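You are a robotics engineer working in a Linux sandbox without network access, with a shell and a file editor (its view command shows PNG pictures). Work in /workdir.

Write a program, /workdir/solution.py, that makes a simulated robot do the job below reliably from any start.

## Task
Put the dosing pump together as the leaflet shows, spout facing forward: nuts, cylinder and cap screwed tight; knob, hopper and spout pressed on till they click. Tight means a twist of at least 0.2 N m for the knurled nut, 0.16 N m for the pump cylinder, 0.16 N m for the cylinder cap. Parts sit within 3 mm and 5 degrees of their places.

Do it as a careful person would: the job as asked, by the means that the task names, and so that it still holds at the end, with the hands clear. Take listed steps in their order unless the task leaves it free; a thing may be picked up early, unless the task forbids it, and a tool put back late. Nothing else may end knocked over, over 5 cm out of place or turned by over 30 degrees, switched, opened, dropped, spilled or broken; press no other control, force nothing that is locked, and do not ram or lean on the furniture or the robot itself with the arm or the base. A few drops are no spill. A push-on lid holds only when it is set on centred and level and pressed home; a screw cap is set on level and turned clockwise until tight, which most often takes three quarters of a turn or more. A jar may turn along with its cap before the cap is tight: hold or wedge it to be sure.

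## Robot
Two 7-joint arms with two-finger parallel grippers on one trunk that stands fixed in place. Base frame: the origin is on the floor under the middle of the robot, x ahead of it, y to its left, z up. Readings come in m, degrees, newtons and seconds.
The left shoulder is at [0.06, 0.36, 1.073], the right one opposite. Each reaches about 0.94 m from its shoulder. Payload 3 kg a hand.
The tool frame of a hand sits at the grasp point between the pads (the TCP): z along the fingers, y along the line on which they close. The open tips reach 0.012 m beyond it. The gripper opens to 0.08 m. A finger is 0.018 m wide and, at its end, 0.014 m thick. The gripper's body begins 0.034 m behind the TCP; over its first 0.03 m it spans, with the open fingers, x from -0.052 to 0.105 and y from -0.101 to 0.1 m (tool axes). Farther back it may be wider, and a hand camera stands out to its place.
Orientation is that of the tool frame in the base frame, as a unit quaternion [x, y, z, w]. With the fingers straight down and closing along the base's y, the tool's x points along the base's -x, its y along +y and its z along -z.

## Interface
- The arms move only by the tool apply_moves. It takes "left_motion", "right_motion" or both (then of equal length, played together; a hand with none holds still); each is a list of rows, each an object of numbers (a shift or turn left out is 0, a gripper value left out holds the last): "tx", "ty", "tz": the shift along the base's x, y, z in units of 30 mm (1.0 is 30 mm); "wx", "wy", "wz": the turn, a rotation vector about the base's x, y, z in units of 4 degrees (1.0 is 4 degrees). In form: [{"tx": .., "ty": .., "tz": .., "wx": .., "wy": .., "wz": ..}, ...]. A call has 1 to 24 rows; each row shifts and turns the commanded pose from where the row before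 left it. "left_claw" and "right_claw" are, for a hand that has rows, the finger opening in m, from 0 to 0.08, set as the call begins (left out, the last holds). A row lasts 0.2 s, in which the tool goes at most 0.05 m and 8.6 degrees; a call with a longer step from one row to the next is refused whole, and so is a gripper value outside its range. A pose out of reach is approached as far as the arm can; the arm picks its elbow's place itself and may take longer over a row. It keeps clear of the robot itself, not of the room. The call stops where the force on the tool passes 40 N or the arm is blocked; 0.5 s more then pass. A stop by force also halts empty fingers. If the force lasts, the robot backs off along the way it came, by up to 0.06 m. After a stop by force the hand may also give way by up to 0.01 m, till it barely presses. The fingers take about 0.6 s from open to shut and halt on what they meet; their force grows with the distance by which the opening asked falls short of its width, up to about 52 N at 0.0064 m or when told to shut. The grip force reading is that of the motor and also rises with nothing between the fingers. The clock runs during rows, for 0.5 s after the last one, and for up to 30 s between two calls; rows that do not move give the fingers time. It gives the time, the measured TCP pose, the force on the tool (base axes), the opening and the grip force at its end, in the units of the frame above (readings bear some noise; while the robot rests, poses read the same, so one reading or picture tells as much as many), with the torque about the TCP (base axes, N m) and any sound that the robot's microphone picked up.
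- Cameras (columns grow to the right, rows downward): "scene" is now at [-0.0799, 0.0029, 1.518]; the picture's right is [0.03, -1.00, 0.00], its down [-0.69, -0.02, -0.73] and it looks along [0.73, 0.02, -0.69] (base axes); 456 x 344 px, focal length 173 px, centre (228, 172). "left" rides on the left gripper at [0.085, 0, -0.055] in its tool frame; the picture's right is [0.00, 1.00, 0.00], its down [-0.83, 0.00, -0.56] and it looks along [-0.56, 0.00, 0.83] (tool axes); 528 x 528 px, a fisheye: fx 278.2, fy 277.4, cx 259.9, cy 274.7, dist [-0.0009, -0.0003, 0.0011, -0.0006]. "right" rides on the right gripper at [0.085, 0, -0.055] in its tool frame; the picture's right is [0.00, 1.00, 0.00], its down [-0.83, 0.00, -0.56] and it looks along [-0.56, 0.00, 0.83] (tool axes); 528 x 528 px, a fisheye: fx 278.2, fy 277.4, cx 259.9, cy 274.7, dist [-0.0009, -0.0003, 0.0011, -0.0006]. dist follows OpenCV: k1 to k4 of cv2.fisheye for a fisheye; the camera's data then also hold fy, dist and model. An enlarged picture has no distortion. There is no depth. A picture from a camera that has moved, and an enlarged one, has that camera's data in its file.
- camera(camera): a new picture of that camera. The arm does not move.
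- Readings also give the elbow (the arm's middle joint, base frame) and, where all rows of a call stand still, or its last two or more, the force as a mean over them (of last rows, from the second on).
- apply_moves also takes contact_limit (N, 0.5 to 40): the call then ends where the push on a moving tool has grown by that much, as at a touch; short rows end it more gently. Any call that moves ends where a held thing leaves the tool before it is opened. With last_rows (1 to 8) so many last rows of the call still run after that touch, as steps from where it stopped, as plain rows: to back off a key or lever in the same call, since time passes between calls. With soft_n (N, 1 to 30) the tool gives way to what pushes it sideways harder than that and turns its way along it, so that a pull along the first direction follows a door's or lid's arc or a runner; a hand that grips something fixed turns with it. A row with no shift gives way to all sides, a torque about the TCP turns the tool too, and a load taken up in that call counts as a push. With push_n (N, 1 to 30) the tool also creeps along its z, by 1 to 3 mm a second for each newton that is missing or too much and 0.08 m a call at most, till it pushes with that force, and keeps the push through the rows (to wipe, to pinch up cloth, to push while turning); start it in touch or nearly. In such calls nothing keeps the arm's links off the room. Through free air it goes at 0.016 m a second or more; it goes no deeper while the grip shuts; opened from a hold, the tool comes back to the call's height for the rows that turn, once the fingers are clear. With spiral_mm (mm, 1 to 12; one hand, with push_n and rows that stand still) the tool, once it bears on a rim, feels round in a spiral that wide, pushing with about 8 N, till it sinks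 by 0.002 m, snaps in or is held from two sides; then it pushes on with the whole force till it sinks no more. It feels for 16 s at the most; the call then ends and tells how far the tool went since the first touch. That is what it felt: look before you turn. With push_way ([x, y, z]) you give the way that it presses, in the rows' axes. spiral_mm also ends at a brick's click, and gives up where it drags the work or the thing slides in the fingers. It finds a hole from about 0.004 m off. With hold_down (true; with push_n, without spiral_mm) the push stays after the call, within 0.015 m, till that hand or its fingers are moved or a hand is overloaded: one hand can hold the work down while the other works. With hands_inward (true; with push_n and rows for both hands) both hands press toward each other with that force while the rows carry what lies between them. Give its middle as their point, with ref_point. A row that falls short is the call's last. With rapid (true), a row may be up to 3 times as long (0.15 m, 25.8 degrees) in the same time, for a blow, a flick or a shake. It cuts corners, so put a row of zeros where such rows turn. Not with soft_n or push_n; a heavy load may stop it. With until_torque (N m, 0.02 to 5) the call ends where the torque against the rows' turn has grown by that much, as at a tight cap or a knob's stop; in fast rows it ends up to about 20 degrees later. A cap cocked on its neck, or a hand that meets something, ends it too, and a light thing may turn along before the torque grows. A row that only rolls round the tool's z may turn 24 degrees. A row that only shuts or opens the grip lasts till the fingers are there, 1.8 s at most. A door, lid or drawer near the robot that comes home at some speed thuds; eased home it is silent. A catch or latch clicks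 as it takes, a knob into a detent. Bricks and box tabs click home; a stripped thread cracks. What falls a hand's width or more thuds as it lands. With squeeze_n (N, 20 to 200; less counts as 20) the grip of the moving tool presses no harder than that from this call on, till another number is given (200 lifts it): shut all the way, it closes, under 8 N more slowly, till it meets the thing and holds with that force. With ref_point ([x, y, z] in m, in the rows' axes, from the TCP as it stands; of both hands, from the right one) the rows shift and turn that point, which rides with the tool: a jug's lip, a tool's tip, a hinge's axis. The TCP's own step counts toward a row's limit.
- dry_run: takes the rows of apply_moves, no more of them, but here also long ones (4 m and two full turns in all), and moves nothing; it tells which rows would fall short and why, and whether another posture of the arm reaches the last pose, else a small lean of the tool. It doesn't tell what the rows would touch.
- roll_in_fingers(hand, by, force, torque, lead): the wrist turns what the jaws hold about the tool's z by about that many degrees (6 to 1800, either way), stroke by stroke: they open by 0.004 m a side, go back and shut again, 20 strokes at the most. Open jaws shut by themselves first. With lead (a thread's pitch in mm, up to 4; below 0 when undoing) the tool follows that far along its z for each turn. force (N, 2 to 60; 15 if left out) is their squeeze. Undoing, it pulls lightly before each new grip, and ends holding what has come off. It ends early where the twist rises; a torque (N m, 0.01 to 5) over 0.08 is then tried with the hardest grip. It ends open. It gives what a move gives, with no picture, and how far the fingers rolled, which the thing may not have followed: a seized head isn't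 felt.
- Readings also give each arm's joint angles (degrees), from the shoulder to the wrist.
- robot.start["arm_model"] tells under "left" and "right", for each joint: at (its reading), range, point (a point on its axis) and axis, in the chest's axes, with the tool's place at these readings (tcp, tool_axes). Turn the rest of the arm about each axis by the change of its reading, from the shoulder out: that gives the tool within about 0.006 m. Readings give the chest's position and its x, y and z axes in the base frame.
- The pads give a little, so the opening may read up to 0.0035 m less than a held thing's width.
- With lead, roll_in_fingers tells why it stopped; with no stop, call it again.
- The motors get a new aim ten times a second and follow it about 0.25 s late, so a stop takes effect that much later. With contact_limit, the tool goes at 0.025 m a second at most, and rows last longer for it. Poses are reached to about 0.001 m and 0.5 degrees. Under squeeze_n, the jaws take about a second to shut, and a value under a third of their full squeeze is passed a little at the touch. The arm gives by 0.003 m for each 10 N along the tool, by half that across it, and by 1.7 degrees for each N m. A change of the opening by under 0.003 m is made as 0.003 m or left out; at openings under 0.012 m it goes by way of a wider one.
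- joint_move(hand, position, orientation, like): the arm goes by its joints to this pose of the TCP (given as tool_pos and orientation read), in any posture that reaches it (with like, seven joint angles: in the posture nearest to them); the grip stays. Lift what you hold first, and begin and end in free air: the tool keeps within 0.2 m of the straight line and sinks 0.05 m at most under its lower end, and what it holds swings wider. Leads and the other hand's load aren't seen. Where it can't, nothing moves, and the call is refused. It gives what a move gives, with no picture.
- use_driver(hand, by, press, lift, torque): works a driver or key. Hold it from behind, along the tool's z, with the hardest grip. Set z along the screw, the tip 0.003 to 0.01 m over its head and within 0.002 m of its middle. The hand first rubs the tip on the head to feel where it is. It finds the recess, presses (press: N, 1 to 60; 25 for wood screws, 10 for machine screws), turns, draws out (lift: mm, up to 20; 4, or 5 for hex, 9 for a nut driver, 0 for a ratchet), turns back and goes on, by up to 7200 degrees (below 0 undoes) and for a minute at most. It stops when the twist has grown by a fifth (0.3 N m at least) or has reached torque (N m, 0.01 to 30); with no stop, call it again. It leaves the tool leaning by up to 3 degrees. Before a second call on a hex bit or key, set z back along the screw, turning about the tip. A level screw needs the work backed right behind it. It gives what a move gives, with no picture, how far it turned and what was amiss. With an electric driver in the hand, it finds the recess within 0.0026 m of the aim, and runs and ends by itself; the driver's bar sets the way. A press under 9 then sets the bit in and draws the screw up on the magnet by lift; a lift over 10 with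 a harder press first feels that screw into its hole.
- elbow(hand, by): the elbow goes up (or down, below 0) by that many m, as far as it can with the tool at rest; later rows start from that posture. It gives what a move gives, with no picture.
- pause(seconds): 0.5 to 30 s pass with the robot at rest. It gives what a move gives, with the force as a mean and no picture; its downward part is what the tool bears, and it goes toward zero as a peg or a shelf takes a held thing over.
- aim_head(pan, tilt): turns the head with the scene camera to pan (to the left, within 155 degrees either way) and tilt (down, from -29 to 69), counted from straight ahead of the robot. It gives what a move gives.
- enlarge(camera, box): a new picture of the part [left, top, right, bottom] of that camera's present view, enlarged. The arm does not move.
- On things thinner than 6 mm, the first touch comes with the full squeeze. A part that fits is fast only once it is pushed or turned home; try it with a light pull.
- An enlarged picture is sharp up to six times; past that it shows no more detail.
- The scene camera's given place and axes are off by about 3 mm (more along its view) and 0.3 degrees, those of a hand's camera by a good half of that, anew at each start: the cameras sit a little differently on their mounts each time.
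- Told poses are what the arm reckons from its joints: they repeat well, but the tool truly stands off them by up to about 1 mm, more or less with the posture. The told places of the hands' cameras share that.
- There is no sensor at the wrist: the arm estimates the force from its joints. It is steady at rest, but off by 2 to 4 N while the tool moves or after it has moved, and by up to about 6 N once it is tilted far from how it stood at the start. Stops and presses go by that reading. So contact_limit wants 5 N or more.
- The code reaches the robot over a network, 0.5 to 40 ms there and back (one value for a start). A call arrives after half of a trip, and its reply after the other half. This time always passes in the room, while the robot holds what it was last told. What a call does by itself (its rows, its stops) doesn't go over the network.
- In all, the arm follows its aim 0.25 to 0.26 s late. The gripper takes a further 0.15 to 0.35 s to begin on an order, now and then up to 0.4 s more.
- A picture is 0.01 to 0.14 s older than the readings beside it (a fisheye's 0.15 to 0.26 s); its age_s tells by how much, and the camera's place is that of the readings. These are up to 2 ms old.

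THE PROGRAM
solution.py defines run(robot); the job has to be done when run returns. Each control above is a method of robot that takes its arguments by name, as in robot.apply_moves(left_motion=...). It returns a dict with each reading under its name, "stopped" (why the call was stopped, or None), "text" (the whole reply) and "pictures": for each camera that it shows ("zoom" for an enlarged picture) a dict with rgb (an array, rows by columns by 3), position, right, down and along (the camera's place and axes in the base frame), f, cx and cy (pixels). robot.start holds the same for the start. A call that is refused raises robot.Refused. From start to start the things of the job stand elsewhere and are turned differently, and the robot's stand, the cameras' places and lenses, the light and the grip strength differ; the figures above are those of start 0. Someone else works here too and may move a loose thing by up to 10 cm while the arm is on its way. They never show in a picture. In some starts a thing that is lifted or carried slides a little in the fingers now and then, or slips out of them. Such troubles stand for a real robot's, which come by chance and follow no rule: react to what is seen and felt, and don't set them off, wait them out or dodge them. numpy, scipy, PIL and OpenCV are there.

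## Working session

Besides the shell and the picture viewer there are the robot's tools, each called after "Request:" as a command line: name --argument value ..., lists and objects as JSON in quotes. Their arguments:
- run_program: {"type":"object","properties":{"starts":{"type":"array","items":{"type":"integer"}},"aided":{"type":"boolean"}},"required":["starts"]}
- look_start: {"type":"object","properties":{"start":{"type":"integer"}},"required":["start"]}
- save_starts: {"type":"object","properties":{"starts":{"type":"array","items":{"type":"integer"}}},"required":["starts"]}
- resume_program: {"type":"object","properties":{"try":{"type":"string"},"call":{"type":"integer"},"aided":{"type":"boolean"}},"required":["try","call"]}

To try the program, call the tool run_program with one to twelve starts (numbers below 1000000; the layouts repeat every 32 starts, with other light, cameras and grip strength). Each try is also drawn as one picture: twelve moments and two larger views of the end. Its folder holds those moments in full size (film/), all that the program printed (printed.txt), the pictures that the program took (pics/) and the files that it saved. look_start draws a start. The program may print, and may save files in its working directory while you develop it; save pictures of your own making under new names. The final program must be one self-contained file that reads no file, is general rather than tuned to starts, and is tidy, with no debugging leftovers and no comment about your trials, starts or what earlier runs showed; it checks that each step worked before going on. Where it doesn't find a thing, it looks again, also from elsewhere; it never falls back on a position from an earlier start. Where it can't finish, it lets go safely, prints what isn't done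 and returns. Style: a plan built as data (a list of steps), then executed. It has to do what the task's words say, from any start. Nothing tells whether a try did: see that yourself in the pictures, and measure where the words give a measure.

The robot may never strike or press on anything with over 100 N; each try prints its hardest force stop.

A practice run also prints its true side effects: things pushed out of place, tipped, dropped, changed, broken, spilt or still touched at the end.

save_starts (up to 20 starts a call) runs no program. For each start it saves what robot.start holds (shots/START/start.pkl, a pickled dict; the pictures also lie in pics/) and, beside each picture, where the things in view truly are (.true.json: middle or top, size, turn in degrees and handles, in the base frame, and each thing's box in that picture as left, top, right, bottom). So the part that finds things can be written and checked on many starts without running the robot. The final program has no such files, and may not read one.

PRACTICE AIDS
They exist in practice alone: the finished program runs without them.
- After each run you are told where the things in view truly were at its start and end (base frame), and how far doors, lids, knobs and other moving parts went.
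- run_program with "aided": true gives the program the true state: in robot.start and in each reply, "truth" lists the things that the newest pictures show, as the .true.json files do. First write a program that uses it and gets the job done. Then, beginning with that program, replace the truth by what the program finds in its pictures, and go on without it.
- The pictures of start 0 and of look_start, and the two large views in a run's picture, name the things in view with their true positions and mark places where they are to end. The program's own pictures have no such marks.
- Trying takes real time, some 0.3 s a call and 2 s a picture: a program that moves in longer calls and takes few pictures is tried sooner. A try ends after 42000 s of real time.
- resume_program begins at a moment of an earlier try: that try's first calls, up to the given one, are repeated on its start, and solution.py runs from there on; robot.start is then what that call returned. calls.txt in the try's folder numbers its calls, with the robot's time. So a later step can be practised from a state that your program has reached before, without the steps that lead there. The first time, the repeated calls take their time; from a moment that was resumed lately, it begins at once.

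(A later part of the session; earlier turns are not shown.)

```bash
cd /workdir && wc -l dev/p1_vision.py dev/p2_arm.py dev/p3_job.py dev/hook.py && cat dev/p1_vision.py
```

```text
  594 dev/p1_vision.py
  266 dev/p2_arm.py
  747 dev/p3_job.py
  141 dev/hook.py
 1748 total
"""Assembles the dosing pump: the plan is the list PLAN at the end, run() works through it."""
from dataclasses import dataclass, replace
from functools import partial

import cv2
import numpy as np
from scipy.spatial.transform import Rotation

MM = 1e-3
TABLE = 0.740
TRAY = TABLE + 5 * MM
UP = np.array([0.0, 0.0, 1.0])


# ---------------------------------------------------------------- frames

def frame(position=(0, 0, 0), rotation=None):
    pose = np.eye(4)
    pose[:3, 3] = position
    if rotation is not None:
        pose[:3, :3] = rotation
    return pose


def turn(axis, degrees):
    return Rotation.from_euler(axis, degrees, degrees=True).as_matrix()


def upright(position, yaw=0.0):
    return frame(position, turn("z", yaw))


def twist(step):
    """The pose made by a shift (m) and a rotation vector (degrees)."""
    return frame(step[:3], cv2.Rodrigues(np.radians(np.asarray(step[3:], float)))[0])


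def moved(pose, points):
    return np.asarray(points, float) @ pose[:3, :3].T + pose[:3, 3]


def inverse(pose):
    return frame(-pose[:3, :3].T @ pose[:3, 3], pose[:3, :3].T)


def place_of(pose):
    return pose[:3, 3].copy()


def yaw_of(pose):
    return float(np.degrees(np.arctan2(pose[1, 0], pose[0, 0])))


def levelled(pose):
    return upright(pose[:3, 3], yaw_of(pose))


def tilt_of(pose):
    return float(np.degrees(np.arccos(np.clip(pose[2, 2], -1, 1))))


def wrapped(degrees, period=360.0):
    return (degrees + period / 2) % period - period / 2


def apart(a, b):
    """The level distance of two points."""
    return float(np.hypot(a[0] - b[0], a[1] - b[1]))


def circle(count):
    angles = (np.arange(count) + 0.5) * 2 * np.pi / count
    return np.stack([np.cos(angles), np.sin(angles), 0 * angles], 1)


# ---------------------------------------------------------------- pictures

class Picture:
    """A camera picture, scaled so that the table top is white, and where it was taken from."""

    def __init__(self, data, pose=None, white=(185.0, 175.0, 165.0)):
        u, _, vt = np.linalg.svd(np.array([data["right"], data["down"], data["along"]]).T)
        self.pose = frame(data["position"], u @ vt) if pose is None else pose
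        self.focal = np.array([data["f"], data.get("fy", data["f"])])
        self.centre = np.array([data["cx"], data["cy"]]) - 0.5
        self.dist = data.get("dist") if data.get("model") == "fisheye" else None
        rgb = np.asarray(data["rgb"], np.float32) / np.float32(white)
        self.rgb = cv2.GaussianBlur(rgb, (0, 0), 0.7)

    @property
    def eye(self):
        return self.pose[:3, 3]

    def project(self, points, pose=None):
        pose = self.pose if pose is None else pose
        local = (points - pose[:3, 3]) @ pose[:3, :3]
        if self.dist is None:
            scale = 1 / np.maximum(local[..., 2], 1e-4)
        else:
            radius = np.hypot(local[..., 0], local[..., 1]) + 1e-12
            angle = np.arctan2(radius, local[..., 2])
            scale = angle * np.polyval([*self.dist[::-1], 1], angle ** 2) / radius
        return self.centre + self.focal * local[..., :2] * scale[..., None]

    def shows(self, pixels, border=3):
        size = np.array(self.rgb.shape[1::-1])
        inside = ((pixels > border) & (pixels < size - 1 - border)).all(-1)
        if self.dist is not None:
            inside &= np.linalg.norm((pixels - self.centre) / self.focal, axis=-1) < 1.0
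        return inside

    def sample(self, pixels):
        pixels = np.clip(pixels, -10, 2000).astype(np.float32)
        return cv2.remap(self.rgb, pixels[..., 0], pixels[..., 1], cv2.INTER_LINEAR,
                         borderMode=cv2.BORDER_REPLICATE)

    def plan(self, xs, ys, height):
        """The level plane at this height seen from above (rows along x), and where it shows."""
        grid = np.stack(np.broadcast_arrays(xs[:, None], ys[None, :], height), -1)
        pixels = self.project(grid)
        return self.sample(pixels), self.shows(pixels)


# Hue and its tolerance (degrees), then the ranges of saturation and of value.
COLOURS = {
    "teal": (192, 16, (0.09, 0.7), (0.25, 0.95)),
    "navy": (229, 18, (0.14, 0.4), (0.2, 0.85)),
    "white": (0, 999, (0.0, 0.1), (0.95, 2.0)),
    "grey": (0, 999, (0.0, 0.12), (0.6, 2.0)),
    "table": (0, 999, (0.0, 0.07), (0.75, 1.3)),
    "slate": (0, 999, (0.0, 0.1), (0.0, 0.85)),
    "black": (0, 999, (0.0, 1.0), (0.0, 0.36)),
    "red": (-3, 11, (0.28, 1.0), (0.3, 2.0)),
    "scarlet": (8, 9, (0.45, 1.0), (0.5, 2.0)),
    "orange": (24, 9, (0.22, 1.0), (0.4, 2.0)),
    "brass": (40, 9, (0.15, 1.0), (0.5, 2.0)),
    "green": (137, 18, (0.25, 1.0), (0.08, 1.3)),
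    "blue": (218, 12, (0.42, 1.0), (0.3, 2.0)),
}


def likeness(rgb, colours):
    """How well pixels agree with a named colour, or with one of several ("brass or white"), from 0 to 1."""
    hsv = cv2.cvtColor(np.ascontiguousarray(rgb, np.float32), cv2.COLOR_RGB2HSV)
    misfits = []
    for colour in colours.split(" or "):
        hue, tolerance, saturations, values = COLOURS[colour]
        misfits.append((wrapped(hsv[..., 0] - hue) / tolerance) ** 4
                       + ((hsv[..., 1] - np.clip(hsv[..., 1], *saturations)) / 0.04) ** 2
                       + ((hsv[..., 2] - np.clip(hsv[..., 2], *values)) / 0.1) ** 2)
    return np.exp(-0.5 * np.min(misfits, 0)).astype(np.float32)


# ---------------------------------------------------------------- shapes (sizes in mm)
# edges(eye) gives points on the edges that face the eye and the way each edge runs there;
# contains(points) tells which points lie inside, so that one shape can hide another.

class Lathe:
    """A turned solid; its profile of (radius, height) runs from below round the outside."""

    def __init__(self, profile, at=(0, 0, 0), rotation=None):
        self.profile = np.array(profile, float) * MM
        self.pose = frame(np.array(at) * MM, rotation)
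        self.back = inverse(self.pose)
        run = np.diff(self.profile, axis=0)
        self.lengths = np.linalg.norm(run, axis=1)
        self.normals = run[:, ::-1] * [1, -1] / self.lengths[:, None]
        self.cell = 0.2 * MM
        corners = np.round(self.profile / self.cell).astype(np.int32)
        mask = np.zeros(corners.max(0)[::-1] + 4, np.uint8)
        cv2.fillPoly(mask, [corners], 1)
        self.mask = cv2.erode(mask, np.ones((3, 3), np.uint8)) > 0

    def contains(self, points):
        local = moved(self.back, points)
        row = np.round(local[..., 2] / self.cell).astype(int)
        column = np.round(np.hypot(local[..., 0], local[..., 1]) / self.cell).astype(int)
        rows, columns = self.mask.shape
        return (row > 0) & self.mask[np.clip(row, 0, rows - 1), np.minimum(column, columns - 1)]

    def edges(self, eye):
        eye = moved(self.back, eye)
        ring = circle(48)
        points, ways = [np.zeros((0, 3))], [np.zeros((0, 3))]
        facing = [n[0] * (ring @ eye - r) + n[1] * (eye[2] - z) > 0
                  for n, (r, z) in zip(self.normals, self.profile)]
        for i in range(1, len(self.profile) - 1):
            before, after = self.normals[i - 1], self.normals[i]
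            if before[0] * after[1] - before[1] * after[0] < 0:
                continue
            seen = facing[i - 1] | facing[i]
            points.append(ring[seen] * self.profile[i, 0] + UP * self.profile[i, 1])
            ways.append(np.cross(UP, ring[seen]))
        for n, start, end, length in zip(self.normals, self.profile, self.profile[1:], self.lengths):
            if n[0] < 0.05:
                continue
            cosine = (start[0] - n[1] * (eye[2] - start[1]) / n[0]) / (np.hypot(*eye[:2]) + 1e-9)
            if abs(cosine) >= 1:
                continue
            count = int(np.ceil(length / (2.5 * MM)))
            along = start + (end - start) * ((np.arange(count) + 0.5) / count)[:, None]
            for side in (-1, 1):
                angle = np.arctan2(eye[1], eye[0]) + side * np.arccos(cosine)
                axes = np.array([[np.cos(angle), np.sin(angle), 0], UP])
                points.append(along @ axes)
                ways.append(np.tile((end - start) @ axes / length, (count, 1)))
        return moved(self.pose, np.vstack(points)), np.vstack(ways) @ self.pose[:3, :3].T


class Ball:
    """A polished ball: its edges are its outline and the line along which it mirrors the horizon."""

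    def __init__(self, radius):
        self.radius = radius * MM

    def contains(self, points):
        return np.linalg.norm(points - UP * self.radius, axis=-1) < 0.95 * self.radius

    def edges(self, eye):
        sight = eye - UP * self.radius
        share, sight = self.radius / np.linalg.norm(sight), sight / np.linalg.norm(sight)
        rim = share * sight + circle(32)[:, :2] @ np.linalg.svd(sight[None])[2][1:] * np.sqrt(1 - share ** 2)
        horizon = sight + circle(32) - 0.1 * UP
        loops = [rim, horizon / np.linalg.norm(horizon, axis=1, keepdims=True)]
        ways = np.vstack([np.roll(loop, 1, 0) - np.roll(loop, -1, 0) for loop in loops])
        return (UP + np.vstack(loops)) * self.radius, ways / np.linalg.norm(ways, axis=1, keepdims=True)


class Slab:
    """A box, or with no height a painted patch; of a box only the outline counts as edges."""

    def __init__(self, size, at=(0, 0, 0)):
        self.size, self.at = np.array(size) * MM, np.array(at) * MM

    def contains(self, points):
        return (np.abs(points - self.at - UP * self.size[2] / 2) < self.size / 2 - 0.3 * MM).all(-1)

    def edges(self, eye):
        points, ways = [], []
        for out, way in ((0, 1), (1, 0)):
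            count = int(self.size[way] / (4 * MM))
            for side in (-1, 1):
                line = np.zeros((count, 3))
                line[:, way] = ((np.arange(count) + 0.5) / count - 0.5) * (self.size[way] - 2 * MM)
                line[:, out] = side * self.size[out] / 2
                if side * (eye - self.at)[out] < self.size[out] / 2 + 2 * MM:
                    line[:, 2] = self.size[2]
                points.append(line + self.at)
                ways.append(np.tile(np.eye(3)[way], (count, 1)))
        return np.vstack(points), np.vstack(ways)


class Rim:
    """The mouth of a hole, or a painted circle, in a level face."""

    def __init__(self, diameter, at):
        self.radius, self.at = diameter * MM / 2, np.array(at) * MM

    def contains(self, points):
        return np.zeros(points.shape[:-1], bool)

    def edges(self, eye):
        ring = circle(int(np.clip(self.radius * 2 * np.pi / (2 * MM), 20, 40)))
        return self.at + ring * self.radius, np.cross(UP, ring)


class Lines:
    """Straight marks, each given by its two ends."""

    def __init__(self, ends):
        self.ends = np.array(ends, float) * MM

    def contains(self, points):
        return np.zeros(points.shape[:-1], bool)

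    def edges(self, eye):
        start, run = self.ends[:, None, 0], self.ends[:, None, 1] - self.ends[:, None, 0]
        points = start + run * np.linspace(0.1, 0.9, 8)[None, :, None]
        ways = np.broadcast_to(run / np.linalg.norm(run, axis=-1, keepdims=True), points.shape)
        return points.reshape(-1, 3), ways.reshape(-1, 3)


class Placed:
    """A shape, or a whole model, at a pose."""

    def __init__(self, shape, pose):
        self.shape, self.pose, self.back = shape, pose, inverse(pose)

    def contains(self, points):
        return self.shape.contains(moved(self.back, points))

    def edges(self, eye):
        points, ways = self.shape.edges(moved(self.back, eye))
        return moved(self.pose, points), ways @ self.pose[:3, :3].T


def dots(colour, radius, at):
    return colour, (circle(12) * radius + at) * MM


def stripes(colour, length, offsets, height):
    xs = np.linspace(-length / 2, length / 2, 15)
    return colour, np.array([(x, y, height) for x in xs for y in offsets]) * MM


def border(colour, x, y, height):
    shares = np.linspace(-1, 1, 12)
    return colour, np.array([point for a in shares for b in (-1, 1)
                             for point in ((a * x, b * y, height), (b * x, a * y, height))]) * MM


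@dataclass(eq=False)
class Model:
    """How a kind of part looks. Its origin is the middle of its foot; sizes are in m."""
    shapes: list
    paint: list          # colours and points that bear them
    face: float          # height of the level face by which it is first found
    height: float
    breadth: float       # how far it reaches from its x axis
    length: float = 0.0  # of a flat part, along its x
    period: float = 0.0  # the turn after which it looks the same; 0 if it is round

    def box(self, pose, margin):
        """The corners of a box round it."""
        x, y = max(self.length / 2, self.breadth) + margin, self.breadth + margin
        return moved(pose, [(a, b, c) for a in (-x, x) for b in (-y, y) for c in (0, self.height)])

    def edges(self, eye):
        found = [shape.edges(eye) for shape in self.shapes]
        return np.vstack([f[0] for f in found]), np.vstack([f[1] for f in found])

    def contains(self, points):
        inside = np.zeros(points.shape[:-1], bool)
        near = (points[..., 2] > 0) & (points[..., 2] < self.height) & (np.abs(points[..., 1]) < self.breadth)
        near &= np.abs(points[..., 0]) < max(self.length / 2, self.breadth)
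        if near.any():
            inside[near] = np.any([shape.contains(points[near]) for shape in self.shapes], 0)
        return inside


STUD, PORT = 93, 55


def plate(height, rims, paint, period):
    holes = [Rim(diameter, (x, 0, height)) for x, diameter in rims + [(-STUD, 9.2), (STUD, 9.2)]]
    return Model([Slab((216, 48, height))] + holes, paint, height * MM, height * MM, 24 * MM, 216 * MM, period)


def turned(profile, paint, face, *marks):
    radius, height = np.max(profile, 0) * MM
    return Model([Lathe(profile), *marks], paint, face * MM, height, radius)


STUD_PROFILE = [(0, 0), (4, 0), (4, 66), (3, 67), (0, 67)]
POCKETS = [(-PORT, 24.6), (0, 11.6), (PORT, 24.6)]
MODELS = {
    "tray": Model([Slab((284, 244, 11))], [border("navy", 134, 115, 11), border("table", 156, 136, 11)],
                  11 * MM, 11 * MM, 122 * MM, 284 * MM, 180),
    "stand": Model([Slab((240, 120, 12))] + [Slab((42, 22, 0), (u, -43.7, 12)) for u in (-PORT, PORT)]
                   + [Lathe(STUD_PROFILE, (u, 0, 12)) for u in (-STUD, STUD)],
                   [stripes("teal", 220, (-29, 32, 50), 12), dots("green", 9, (-PORT, -44, 12)),
                    dots("orange", 9, (PORT, -44, 12))], 12 * MM, 79 * MM, 60 * MM, 240 * MM, 360),
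    "block": plate(30, POCKETS, [stripes("white", 200, (-18, 18), 30)], 180),
    "gasket": plate(3, POCKETS, [stripes("scarlet", 200, (-18, 18), 3)], 180),
    "cover": plate(20, [(-PORT, 36), (-PORT, 18.2), (-PORT, 16.4), (0, 24.4), (PORT, 32), (PORT, 14.2), (PORT, 12.4)],
                   [stripes("grey", 200, (-21, 21), 20), dots("green", 14, (-PORT, 0, 20)),
                    dots("orange", 12, (PORT, 0, 20))], 360),
    "seat": turned([(0, 0), (10.5, 0), (12, 1.5), (11.8, 23.8), (9.7, 24), (8.5, 22.8), (8.5, 6), (0, 6)],
                   [dots("blue", 10.5, (0, 0, 24))], 24),
    "ball": Model([Ball(8)], [dots("grey", 3, (0, 0, 16)), dots("navy or teal or table", 11.5, (0, 0, 6))],
                  11 * MM, 16 * MM, 8 * MM),
    "nut": turned([(0, 0), (9, 0), (9, 5), (12.3, 5), (13.7, 6.5), (13.7, 16.5), (12.3, 18), (4.3, 18), (4.3, 1), (0, 1)],
                  [dots("brass or white", 9, (0, 0, 18))], 18),
    "cylinder": turned([(0, 10), (17, 10), (16.8, 75.8), (14.4, 76), (12.9, 74.5), (12.9, 14), (0, 14)],
                       [dots("black", 6, (0, 0, 76)), dots("grey", 15.5, (0, 0, 76))], 76,
                       *[Rim(34.2, (0, 0, z)) for z in range(25, 60, 8)]),
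    "piston": turned([(0, 0), (11.5, 0), (12.5, 1), (12.5, 16), (5, 16), (4.8, 91.8), (3.5, 92), (3.5, 99), (2.5, 100),
                      (0, 100)], [dots("white", 9, (0, 0, 16))], 16),
    "cap": turned([(0, 0), (20.8, 0), (20.7, 15.9), (5.6, 16), (5.6, 1), (0, 1)],
                  [dots("black or slate", 13, (0, 0, 16)), dots("black", 2.5, (0, 0, 16))], 16),
    "knob": turned([(0, 0), (13, 0), (13, 18), (9, 22), (0, 22)],
                   [dots("red", 6, (0, 0, 22)), dots("red", 13.2, (0, 0, 13))], 20),
    "hopper": turned([(0, 10), (11, 10), (11, 34), (28, 60), (28, 92), (26, 92), (26, 61), (0, 35)],
                     [dots("green", 18, (0, 0, 92))], 92),
    "spout": Model([Lathe([(0, 10), (10, 10), (10, 42), (8, 44), (0, 44)]),
                    Lathe([(3.1, 10), (3.1, 39)], (0, 0, 34.3), turn("x", 90))],
                   [dots("orange", 5, (0, 0, 44)), dots("orange", 1, (0, 0, 44))], 43 * MM, 44 * MM, 10 * MM, 0, 360),
}
# The ends of the pins that a nut, the cap and the knob go over; their origin is the tip.
PINS = {
    "stud": Placed(Lathe([(0, 0), (4, 0), (4, 11), (3, 12), (0, 12)]), frame(-12 * MM * UP)),
    "rod": Placed(Lathe([(0, 0), (4.8, 0), (4.8, 19.8), (3.5, 20), (3.5, 27), (2.5, 28), (0, 28)]), frame(-28 * MM * UP)),
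}


def fingertips(width):
    """The outlines of the two pads as the hand's camera sees them, in the tool's frame."""
    outline = [((8.95, -5.4), (8.95, 9.6)), ((1, 9.6), (8.95, 9.6)), ((1, -5.4), (8.95, -5.4))]
    marks = [[(9, side * (width / 2 / MM + y), z) for y, z in ends] for side in (-1, 1) for ends in outline]
    pads = [("black", np.array([(9, side * (width / 2 / MM + y), z) for y in (3, 7) for z in (-3, 2, 7)]) * MM)
            for side in (-1, 1)]
    return Model([Lines(marks)], pads, 0.0, 0.0, 0.0)


# ---------------------------------------------------------------- finding and measuring

SIGHT_STEPS = np.r_[1:12:1.0, 12:40:2.0, 40:150:4.0] * MM


@dataclass
class Sighting:
    pose: np.ndarray
    support: float   # share of the model's edges that the picture bears out
    colour: float    # how well its colours agree

    @property
    def score(self):
        return self.support * min(1.0, self.colour / 0.75)


def best(sightings):
    return max(sightings, key=lambda seen: seen.score, default=Sighting(np.eye(4), 0.0, 0.0))


def in_sight(picture, model, pose, points, hidden):
    """Which of the model's points the picture shows, with neither the model nor anything else before them."""
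    shown = picture.shows(picture.project(moved(pose, points)))
    sight = moved(inverse(pose), picture.eye) - points[shown]
    sight /= np.linalg.norm(sight, axis=1, keepdims=True)
    rays = points[shown, None] + sight[:, None] * SIGHT_STEPS[None, :, None]
    blocked = model.contains(rays)
    if hidden is not None:
        blocked |= hidden(moved(pose, rays))
    shown[shown] = ~blocked.any(1)
    return shown


def outline(picture, model, pose, hidden):
    """The points of the model's edges that the picture shows, and the way each edge runs there."""
    points, ways = model.edges(moved(inverse(pose), picture.eye))
    shown = in_sight(picture, model, pose, points, hidden)
    return points[shown], ways[shown]


def edges_in(picture, pose, points, ways):
    """The pixels of edge points, the edges' normals there and the pixels per m."""
    pixels = picture.project(moved(pose, points))
    runs = picture.project(moved(pose, points + 0.1 * MM * ways)) - pixels
    normals = runs[:, ::-1] * [1, -1] / (np.linalg.norm(runs, axis=1, keepdims=True) + 1e-9)
    return pixels, normals, picture.focal[0] / np.linalg.norm(moved(pose, points) - picture.eye, axis=1)


def contrast_across(picture, pixels, normals, offsets):
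    """How fast the colour changes across each edge point, at each offset (pixels) from it."""
    line = pixels[:, None] + normals[:, None] * offsets[None, :, None]
    aside = (normals[:, ::-1] * [1, -1])[:, None]
    colours = sum(picture.sample(line + step * aside) for step in (-1.2, 0, 1.2)) / 3
    return np.linalg.norm(np.gradient(colours, offsets, axis=1), axis=-1)


def best_shift(picture, pixels, normals, reach):
    """The shift of the whole outline (pixels) that lays it on the most contrast."""
    step = max(1.0, reach / 14)
    steps = np.arange(-np.ceil(reach / step), np.ceil(reach / step) + 1) * step
    shifts = np.stack(np.meshgrid(steps, steps), -1).reshape(-1, 2)
    lines = pixels[None] + shifts[:, None]
    gap = normals * max(1.0, 0.7 * step)
    contrast = np.linalg.norm(picture.sample(lines + gap) - picture.sample(lines - gap), axis=-1)
    return shifts[np.argmax((contrast / (contrast + 0.15)).mean(1))]


def match_edges(picture, pose, points, ways, reach, slide):
    """For each edge point of a model, the nearest clear edge in the picture."""
    pixels, normals, scale = edges_in(picture, pose, points, ways)
    if slide:
        pixels = pixels + best_shift(picture, pixels, normals, slide * np.median(scale))
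    window = max(2.0, reach * np.median(scale))
    offsets = np.arange(-np.ceil(window) - 1, np.ceil(window) + 1.1, 0.5)
    contrast = contrast_across(picture, pixels, normals, offsets)
    left, middle, right = contrast[:, :-2], contrast[:, 1:-1], contrast[:, 2:]
    peaks = np.where((middle >= left) & (middle > right), middle, 0)
    best = np.argmax(peaks * np.exp(-(offsets[1:-1] / window) ** 2), 1)
    left, middle, right, peak = (a[np.arange(len(best)), best] for a in (left, middle, right, peaks))
    found = offsets[best + 1] + 0.25 * (right - left) / np.maximum(2 * middle - left - right, 1e-6) * (peak > 0)
    weight = np.clip((peak - 0.015) / 0.05, 0, 1)
    return pixels + normals * found[:, None], normals, scale, weight


def colour_agreement(picture, model, pose, hidden):
    marks = []
    for colour, points in model.paint:
        points = points[in_sight(picture, model, pose, points, hidden)]
        if len(points) >= 3:
            marks.append(likeness(picture.sample(picture.project(moved(pose, points))[None]), colour).mean())
    return float(np.mean(marks) + np.min(marks)) / 2 if marks else 0.0


def standing(model):
    """How far a part that stands level may be from its guess: shifts (m) and turns (degrees)."""
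    return np.array([10 * MM, 10 * MM, (0.3 if model.length else 0.03) * MM, 0.02, 0.02, 5 if model.period else 1e-3])


def fit(picture, model, guess, spread=None, slide=3 * MM, hidden=None):
    """Moves the guess till the model's edges lie on the picture's; spread tells how far it may be off."""
    spread = standing(model) if spread is None else np.asarray(spread, float)
    values = np.zeros(6)
    for index, reach in enumerate(np.array([1.5, 1.5, 1.0, 0.6, 0.4]) * MM):
        pose = guess @ twist(values * spread)
        if index < 2:
            points, ways = outline(picture, model, pose, hidden)
            if len(points) < 12:
                return Sighting(guess, 0.0, 0.0)
        pixels, normals, scale, weight = match_edges(picture, pose, points, ways, reach, slide if index == 0 else 0)
        grain = np.maximum(0.3 * MM, 0.6 / scale)

        def misses(trial):
            return ((picture.project(moved(guess @ twist(trial * spread), points)) - pixels) * normals).sum(1) / scale

        miss, trust = misses(values), weight
        slopes = np.stack([misses(values + step) - miss for step in 1e-3 * np.eye(6)], 1) / 1e-3
        for _ in range(4):
            weighted = slopes.T * trust / grain ** 2
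            values = values - np.linalg.solve(weighted @ slopes + np.eye(6), weighted @ miss + values)
            miss = misses(values)
            trust = weight / (1 + (miss / np.maximum(0.4 * reach, 0.6 * grain)) ** 2) ** 2
    pose = guess @ twist(values * spread)
    support = float((weight * np.exp(-0.5 * (miss / grain) ** 2)).mean())
    return Sighting(pose, support, colour_agreement(picture, model, pose, hidden))


def guesses(picture, model, area, foot, yaws, count):
    """The likeliest upright poses within area (x and y ranges), by the model's top face in a plan view."""
    cell = 2.5 * MM if model.length else 1.0 * MM
    half = int((1.1 * np.hypot(model.length / 2, model.breadth) + 6 * MM) / cell)
    xs, ys = (np.arange(low - half * cell, high + (half + 1) * cell, cell) for low, high in area)
    plan, shown = picture.plan(xs, ys, foot + model.face)
    plan = cv2.GaussianBlur(plan, (0, 0), 0.7)
    gx, gy = np.gradient(plan, axis=(0, 1))
    xx, yy, xy = (gx * gx).sum(-1), (gy * gy).sum(-1), (gx * gy).sum(-1)
    fields = [(xx - yy) / (xx + yy + 0.003), 2 * xy / (xx + yy + 0.003)]
    fields += [likeness(plan, colour) for colour, _ in model.paint]
    fields = [np.float32(f * shown) for f in fields]
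    points, ways = model.edges(UP * 10)
    level = (np.abs(points[:, 2] - model.face) < 3.5 * MM) & (np.abs(ways[:, 2]) < 0.1)
    points, ways = points[level], ways[level]

    def matched(values, spots, weights):
        kernel = np.zeros((2 * half + 1, 2 * half + 1), np.float32)
        np.add.at(kernel, tuple((np.round(spots[:, :2] / cell).astype(int) + half).T), weights / len(spots))
        return cv2.filter2D(values, -1, kernel)[half:-half, half:-half]

    scores = []
    for yaw in yaws:
        rotation = turn("z", yaw)
        double = 2 * (np.arctan2(ways[:, 1], ways[:, 0]) + np.radians(yaw + 90))
        spots = points @ rotation.T
        outline = matched(fields[0], spots, np.cos(double)) + matched(fields[1], spots, np.sin(double))
        colours = [matched(f, marks @ rotation.T, 1.0) for f, (_, marks) in zip(fields[2:], model.paint)]
        scores.append(np.maximum(outline, 0) * (0.05 + np.mean(colours, 0) + np.min(colours, 0)) / 2)
    best, which = np.max(scores, 0), np.argmax(scores, 0)
    found = []
    for _ in range(count):
        i, j = np.unravel_index(np.argmax(best), best.shape)
        if best[i, j] < 0.03:
            break
        found.append(upright((xs[i + half], ys[j + half], foot), yaws[which[i, j]]))
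        cv2.circle(best, (int(j), int(i)), int(min(model.breadth, 25 * MM) / cell), 0, -1)
    return found


def best_turn(picture, model, place, yaws, hidden):
    """The upright pose at this place whose outline lies on the most contrast."""
    def merit(pose):
        pixels, normals, _ = edges_in(picture, pose, *outline(picture, model, pose, hidden))
        if not len(pixels):
            return -np.inf
        contrast = contrast_across(picture, pixels, normals, np.arange(-2.0, 2.1)).max(1)
        return (contrast / (contrast + 0.03) - 0.5).sum()

    return max((upright(place, yaw) for yaw in yaws), key=merit)


def detect(picture, model, area, floor, yaws=None, count=3, hidden=None):
    """The sightings of a model that stands upright within area, on the height floor(place)."""
    if yaws is None:
        yaws = np.arange(0, model.period or 1, 4.0)
    found = []
    for guess in guesses(picture, model, area, floor(np.mean(area, 1)), yaws if model.length else yaws[:1], count):
        guess[2, 3] = floor(place_of(guess))
        seen = fit(picture, model, guess, hidden=hidden)
        if model.period and not model.length and seen.score > 0.15:
            seen = fit(picture, model, best_turn(picture, model, place_of(seen.pose), yaws, hidden), hidden=hidden)
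        found.append(seen)
    return found
```

```bash
cd /workdir && cat dev/p2_arm.py
```

```text
# ---------------------------------------------------------------- the arms

DOWN = np.diag([-1.0, 1.0, -1.0])
ROW_KEYS = ("tx", "ty", "tz", "wx", "wy", "wz")
LEAFLET_LINE = 0.92  # the leaflet stands behind this x
HOPELESS = 20.0      # drawbacks from which on a pose is not used


class Setback(Exception):
    """Something went wrong that another attempt may mend."""


def pointing(yaw, lean=0.0):
    """The tool's rotation with the fingers down, leaning by lean toward the bearing yaw."""
    return turn("z", yaw) @ turn("y", -lean) @ DOWN


def heading(poses):
    return np.degrees(np.arctan2(-poses[..., 0, 1], poses[..., 1, 1]))


def lean_of(pose):
    forward, _, upward = turn("z", -heading(pose)) @ pose[:3, 2]
    return float(np.degrees(np.arctan2(forward, -upward)))


def raised(pose, height):
    return frame(UP * height) @ pose


def difference(start, end):
    """The shift (m) and the rotation vector (degrees), in base axes, from one pose to another."""
    return end[:3, 3] - start[:3, 3], np.degrees(Rotation.from_matrix(end[:3, :3] @ start[:3, :3].T).as_rotvec())


def carried(poses, points):
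    """The points as each of several poses carries them."""
    return np.einsum("nij,pj->npi", poses[:, :3, :3], points) + poses[:, None, :3, 3]


def lattice(xs, ys, zs):
    return np.stack(np.meshgrid(xs, ys, zs), -1).reshape(-1, 3) * MM


def finger_points(width):
    inner = width / 2 / MM
    return np.vstack([lattice((-9, 0, 9), np.outer((-1, 1), (inner, inner + 14 + 0.3 * (12 - z))), z)
                      for z in (12, -3, -18, -33)])


BODY_POINTS = np.vstack([lattice((-21, -10, 0, 10, 21), np.linspace(-101, 101, 21), -34),
                         lattice((-21, 21), np.linspace(-101, 101, 21), -75),
                         lattice((-53, -40, -28), (-16, 0, 16), (-44, -80)),
                         lattice((35, 50, 68, 86, 105), (-15, 0, 15), (-40, -80))])


def beside_and_above(points, posts):
    """How far points are from the sides, and over the tops, of upright posts (rows of x, y, radius, top)."""
    offsets = points[..., None, :] - posts[:, [0, 1, 3]]
    return np.hypot(offsets[..., 0], offsets[..., 1]) - posts[:, 2], offsets[..., 2]


def gaps(points, posts):
    """How far each set of points keeps from the posts."""
    beside, above = beside_and_above(points, posts)
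    apart_both_ways = (beside > 0) & (above > 0)
    return np.where(apart_both_ways, np.hypot(beside, above), np.maximum(beside, above)).min((-1, -2), initial=1.0)


def lack(value, wanted, unit):
    """A cost that grows with how far a value falls short of what is wanted."""
    return (np.maximum(wanted - value, 0) / unit) ** 2


def strain(roll):
    """The cost of a wrist that is turned this far from the middle of its range."""
    return lack(-np.abs(wrapped(roll)), -125, 6)


class Hand:
    """One arm with its gripper and camera; obstacles() gives the posts that it has to keep clear of."""

    def __init__(self, robot, side, obstacles):
        self.robot, self.side, self.obstacles = robot, side, obstacles
        self.sign = 1 if side == "left" else -1
        self.shoulder = np.array([0.06, 0.36 * self.sign, 1.073])
        self.clicked = False
        self.read(robot.start)
        self.aim = self.pose.copy()
        self.lens = Picture(robot.start["pictures"][side])
        self.camera = inverse(self.pose) @ self.lens.pose
        self.white = np.ones(3)
        self.load = None

    def read(self, reply):
        rotation = Rotation.from_quat(reply[f"{self.side}_orientation"]).as_matrix()
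        self.pose = frame(reply[f"{self.side}_tool_pos"], rotation)
        self.force = np.array(reply[f"{self.side}_force"])
        self.width = reply[f"{self.side}_width"]
        self.wrist = self.sign * (reply[f"{self.side}_joint angles"][6] + 45)
        self.clicked |= "snap" in str(reply.get("heard"))
        return reply

    # ---- what the arm can do

    def easy_yaw(self, places):
        """The tool's yaw that leaves the wrist in the middle of its range."""
        offsets = places - self.shoulder
        return np.degrees(np.arctan2(offsets[..., 1], offsets[..., 0])) - 45 * self.sign

    def roll(self, poses):
        return wrapped(heading(poses) - self.easy_yaw(poses[..., :3, 3]))

    def reach_to_spare(self, poses):
        along = poses[..., :3, 2]
        flange = poses[..., :3, 3] - 0.207 * along - self.shoulder
        return 0.719 - np.hypot((flange * along).sum(-1), np.linalg.norm(np.cross(flange, along), axis=-1) - 0.088)

    def drawbacks(self, poses, width, posts, watched=None):
        """For each tool pose a cost: for a stretched arm, a wrung wrist, a tight spot and a blocked view."""
        posts = posts[np.linalg.norm(posts[:, :2] - poses[:, :2, 3].mean(0), axis=1) < 0.2]
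        body = carried(poses, BODY_POINTS)
        reach = np.minimum(self.reach_to_spare(poses), self.reach_to_spare(raised(poses, 0.18)) + 5 * MM)
        cost = (lack(reach, 16 * MM, 3.3 * MM) + strain(self.roll(poses))
                + lack(gaps(body, posts), 10 * MM, 2.1 * MM)
                + lack(gaps(carried(poses, finger_points(width)), posts), 5 * MM, 1.5 * MM)
                + lack(body[..., 2].min(1), TABLE + 25 * MM, 2.5 * MM)
                + lack(LEAFLET_LINE - body[..., 0].max(1), 0, 25 * MM))
        if watched is not None:
            eyes = (poses @ self.camera)[:, None, :3, 3] + 25 * MM * UP
            cost += 4 * (gaps(eyes + (watched - eyes) * np.linspace(0, 0.7, 12)[:, None], posts) < 3 * MM)
        return cost

    # ---- moving

    def play(self, rows, claw=None, firmly=False, **options):
        """Plays rows and tells whether they were stopped; a stop that wasn't asked for is a setback."""
        may_stop = firmly or any(name in options for name in ("contact_limit", "until_torque", "push_n"))
        if claw is not None:
            options[f"{self.side}_claw"] = float(np.clip(claw, 0, 0.08))
        for first in range(0, len(rows), 24):
            reply = self.read(self.robot.apply_moves(**{f"{self.side}_motion": rows[first:first + 24]}, **options))
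            if reply["stopped"]:
                self.aim = self.pose.copy()
                if not may_stop or "left the tool" in reply["stopped"]:
                    raise Setback(reply["stopped"])
                return True
        return False

    def move(self, *poses, stride=0.035, still=0, **options):
        """Goes through the poses on straight lines."""
        rows = []
        for pose in poses:
            shift, rotation = difference(self.aim, pose)
            count = max(1, int(np.ceil(max(np.linalg.norm(shift) / stride, np.linalg.norm(rotation) / 8.3))))
            marks = np.round(np.linspace(0 * shift, shift, count + 1), 4)  # the arm takes shifts to 0.1 mm
            rows += [dict(zip(ROW_KEYS, np.r_[step / 0.03, rotation / 4 / count].tolist()))
                     for step in np.diff(marks, axis=0)]
            self.aim = frame(place_of(self.aim) + marks[-1], pose[:3, :3])
        return self.play(rows + [{}] * still, **options)

    def rise(self, height, **options):
        return self.move(raised(self.aim, height), **options)

    def wiggle(self, depth, radius, pivot=None, **options):
        """Goes down by depth on a star-shaped path, so that what bears on a rim slips off it.

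        With a pivot, the tool mostly swings to and fro about that point."""
        start, count, corners = self.aim, 12, []
        for k in range(1, count):
            offset = turn("z", 154 * k) @ (radius, 0, 0)
            change = frame(offset)
            if pivot is not None:
                change = upright(pivot + 0.3 * offset, np.degrees(offset[0] / apart(pivot, start[:, 3]))) @ frame(-pivot)
            corners.append(raised(change @ start, -depth * k / count))
        return self.move(*corners, raised(start, -depth), stride=1.1 * radius, **options)

    def spin(self, degrees, **options):
        """Sets the fingers, then turns the upright tool clockwise about itself."""
        count = max(1, int(np.ceil(abs(degrees) / 24)))
        self.aim = frame(place_of(self.aim), turn("z", -degrees) @ self.aim[:3, :3])
        return self.play([{}] + [{"wz": float(-degrees / count / 4)}] * count, **options)

    def resume_aim(self):
        """At rest in free air: takes the measured pose for the commanded one if the two have come apart."""
        shift, rotation = difference(self.aim, self.pose)
        if np.linalg.norm(shift) > 1.5 * MM or np.linalg.norm(rotation) > 0.9:
            self.aim = self.pose.copy()

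    def route(self, goal, count):
        """Poses straight across from the present aim to the goal, at no height, that keep the wrist in range."""
        ends = [np.r_[pose[:2, 3], 0, self.roll(pose), lean_of(pose)] for pose in (self.aim, goal)]
        return np.array([frame(way[:3], pointing(self.easy_yaw(way[:3]) + way[3], way[4]))
                         for way in np.linspace(*ends, count)])

    def travel(self, goal, **options):
        """Goes up as far as need be, across and down to the goal, and comes to rest there."""
        points = [BODY_POINTS, finger_points(max(self.width, options.get("claw", 0)))]
        if self.load:
            points.append(moved(self.load.grip, self.load.part.sole()))
        points = carried(self.route(goal, 24), np.vstack(points))
        beside, above = beside_and_above(points, self.obstacles())
        height = max(self.aim[2, 3], goal[2, 3], TABLE + 50 * MM - points[..., 2].min(),
                     15 * MM - above[beside < 15 * MM].min(initial=1.0))
        first = 0 if height > self.aim[2, 3] + 4 * MM else 1
        last = 4 if height > goal[2, 3] + 4 * MM else 3
        self.move(*raised(self.route(goal, 4), height)[first:last], goal, still=2, **options)
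        self.resume_aim()

    def settle(self, goal):
        """Goes to a near pose as exactly as the arm can."""
        self.move(goal, stride=0.015, still=1)
        shift, rotation = difference(self.pose, goal)
        if np.linalg.norm(shift) > 1.0 * MM or np.linalg.norm(rotation) > 0.4:
            self.aim = frame(place_of(goal) - 0.7 * shift, Rotation.from_rotvec(-0.7 * rotation, True).as_matrix() @ goal[:3, :3])
            self.move(goal, still=1)

    def screw_home(self, torque, pitch):
        """Screws on what is between the fingers; tells whether the twist rose to the torque."""
        reply = self.read(self.robot.roll_in_fingers(hand=self.side, by=900, force=15, torque=torque, lead=pitch))
        self.aim = self.pose.copy()
        return "torque asked for" in (reply["stopped"] or "")

    def close_on(self, width, squeeze):
        self.move(claw=0, still=2, squeeze_n=squeeze)
        if abs(self.width - width) > 2.5 * MM:
            raise Setback(f"the jaws shut to {self.width / MM:.0f} mm instead of {width / MM:.0f} mm")

    # ---- seeing

    def view(self):
        """The camera's whole view."""
        data = self.robot.camera(camera=self.side)["pictures"][self.side]
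        return Picture(data, self.pose @ self.camera, self.white)

    def closeup(self, points):
        """An enlarged picture that takes in these points."""
        pixels = self.lens.project(points, self.pose @ self.camera)
        low, high = pixels.min(0), pixels.max(0)
        half = float(np.clip((high - low).max() / 2, 44, 190))
        middle = np.clip((low + high) / 2, half + 1, 527 - half)
        box = [int(round(v)) for v in (*(middle - half), *(middle + half))]
        data = self.robot.enlarge(camera=self.side, box=box)["pictures"]["zoom"]
        return Picture(data, self.pose @ self.camera, self.white)

    def calibrate(self):
        """Takes the white from the table top, and the camera's seat from where it shows the open fingertips."""
        self.white = np.ones(3)
        view = self.view()
        plan, shown = view.plan(np.arange(0.58, 0.9, 4 * MM), view.eye[1] + np.arange(-0.3, 0.3, 4 * MM), TABLE)
        brightness = plan[shown].sum(1)
        self.white = np.median(plan[shown][brightness > np.median(brightness)], 0)
        picture = self.closeup(moved(self.pose, lattice(9, (-60, 60), (-10, 15))))
        seen = best(fit(picture, fingertips(self.width), frame(depth * picture.pose[:3, 2]) @ self.pose,
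                        [3 * MM] * 3 + [0.15] * 3, slide=7 * MM) for depth in np.arange(-10, 11, 2) * MM)
        if seen.score > 0.5:
            self.camera = inverse(seen.pose) @ picture.pose

    def hides(self, points):
        """Which points lie within the fingers or the palm."""
        x, y, z = np.moveaxis(moved(inverse(self.pose), points), -1, 0)
        depth = np.abs(y) - self.width / 2
        fingers = (np.abs(x) < 0.011) & (z < 0.013) & (depth > -0.0005) & (depth < 0.016 + 0.3 * (0.012 - z))
        return fingers | ((np.abs(x) < 0.023) & (np.abs(y) < 0.103) & (z < -0.033))
```

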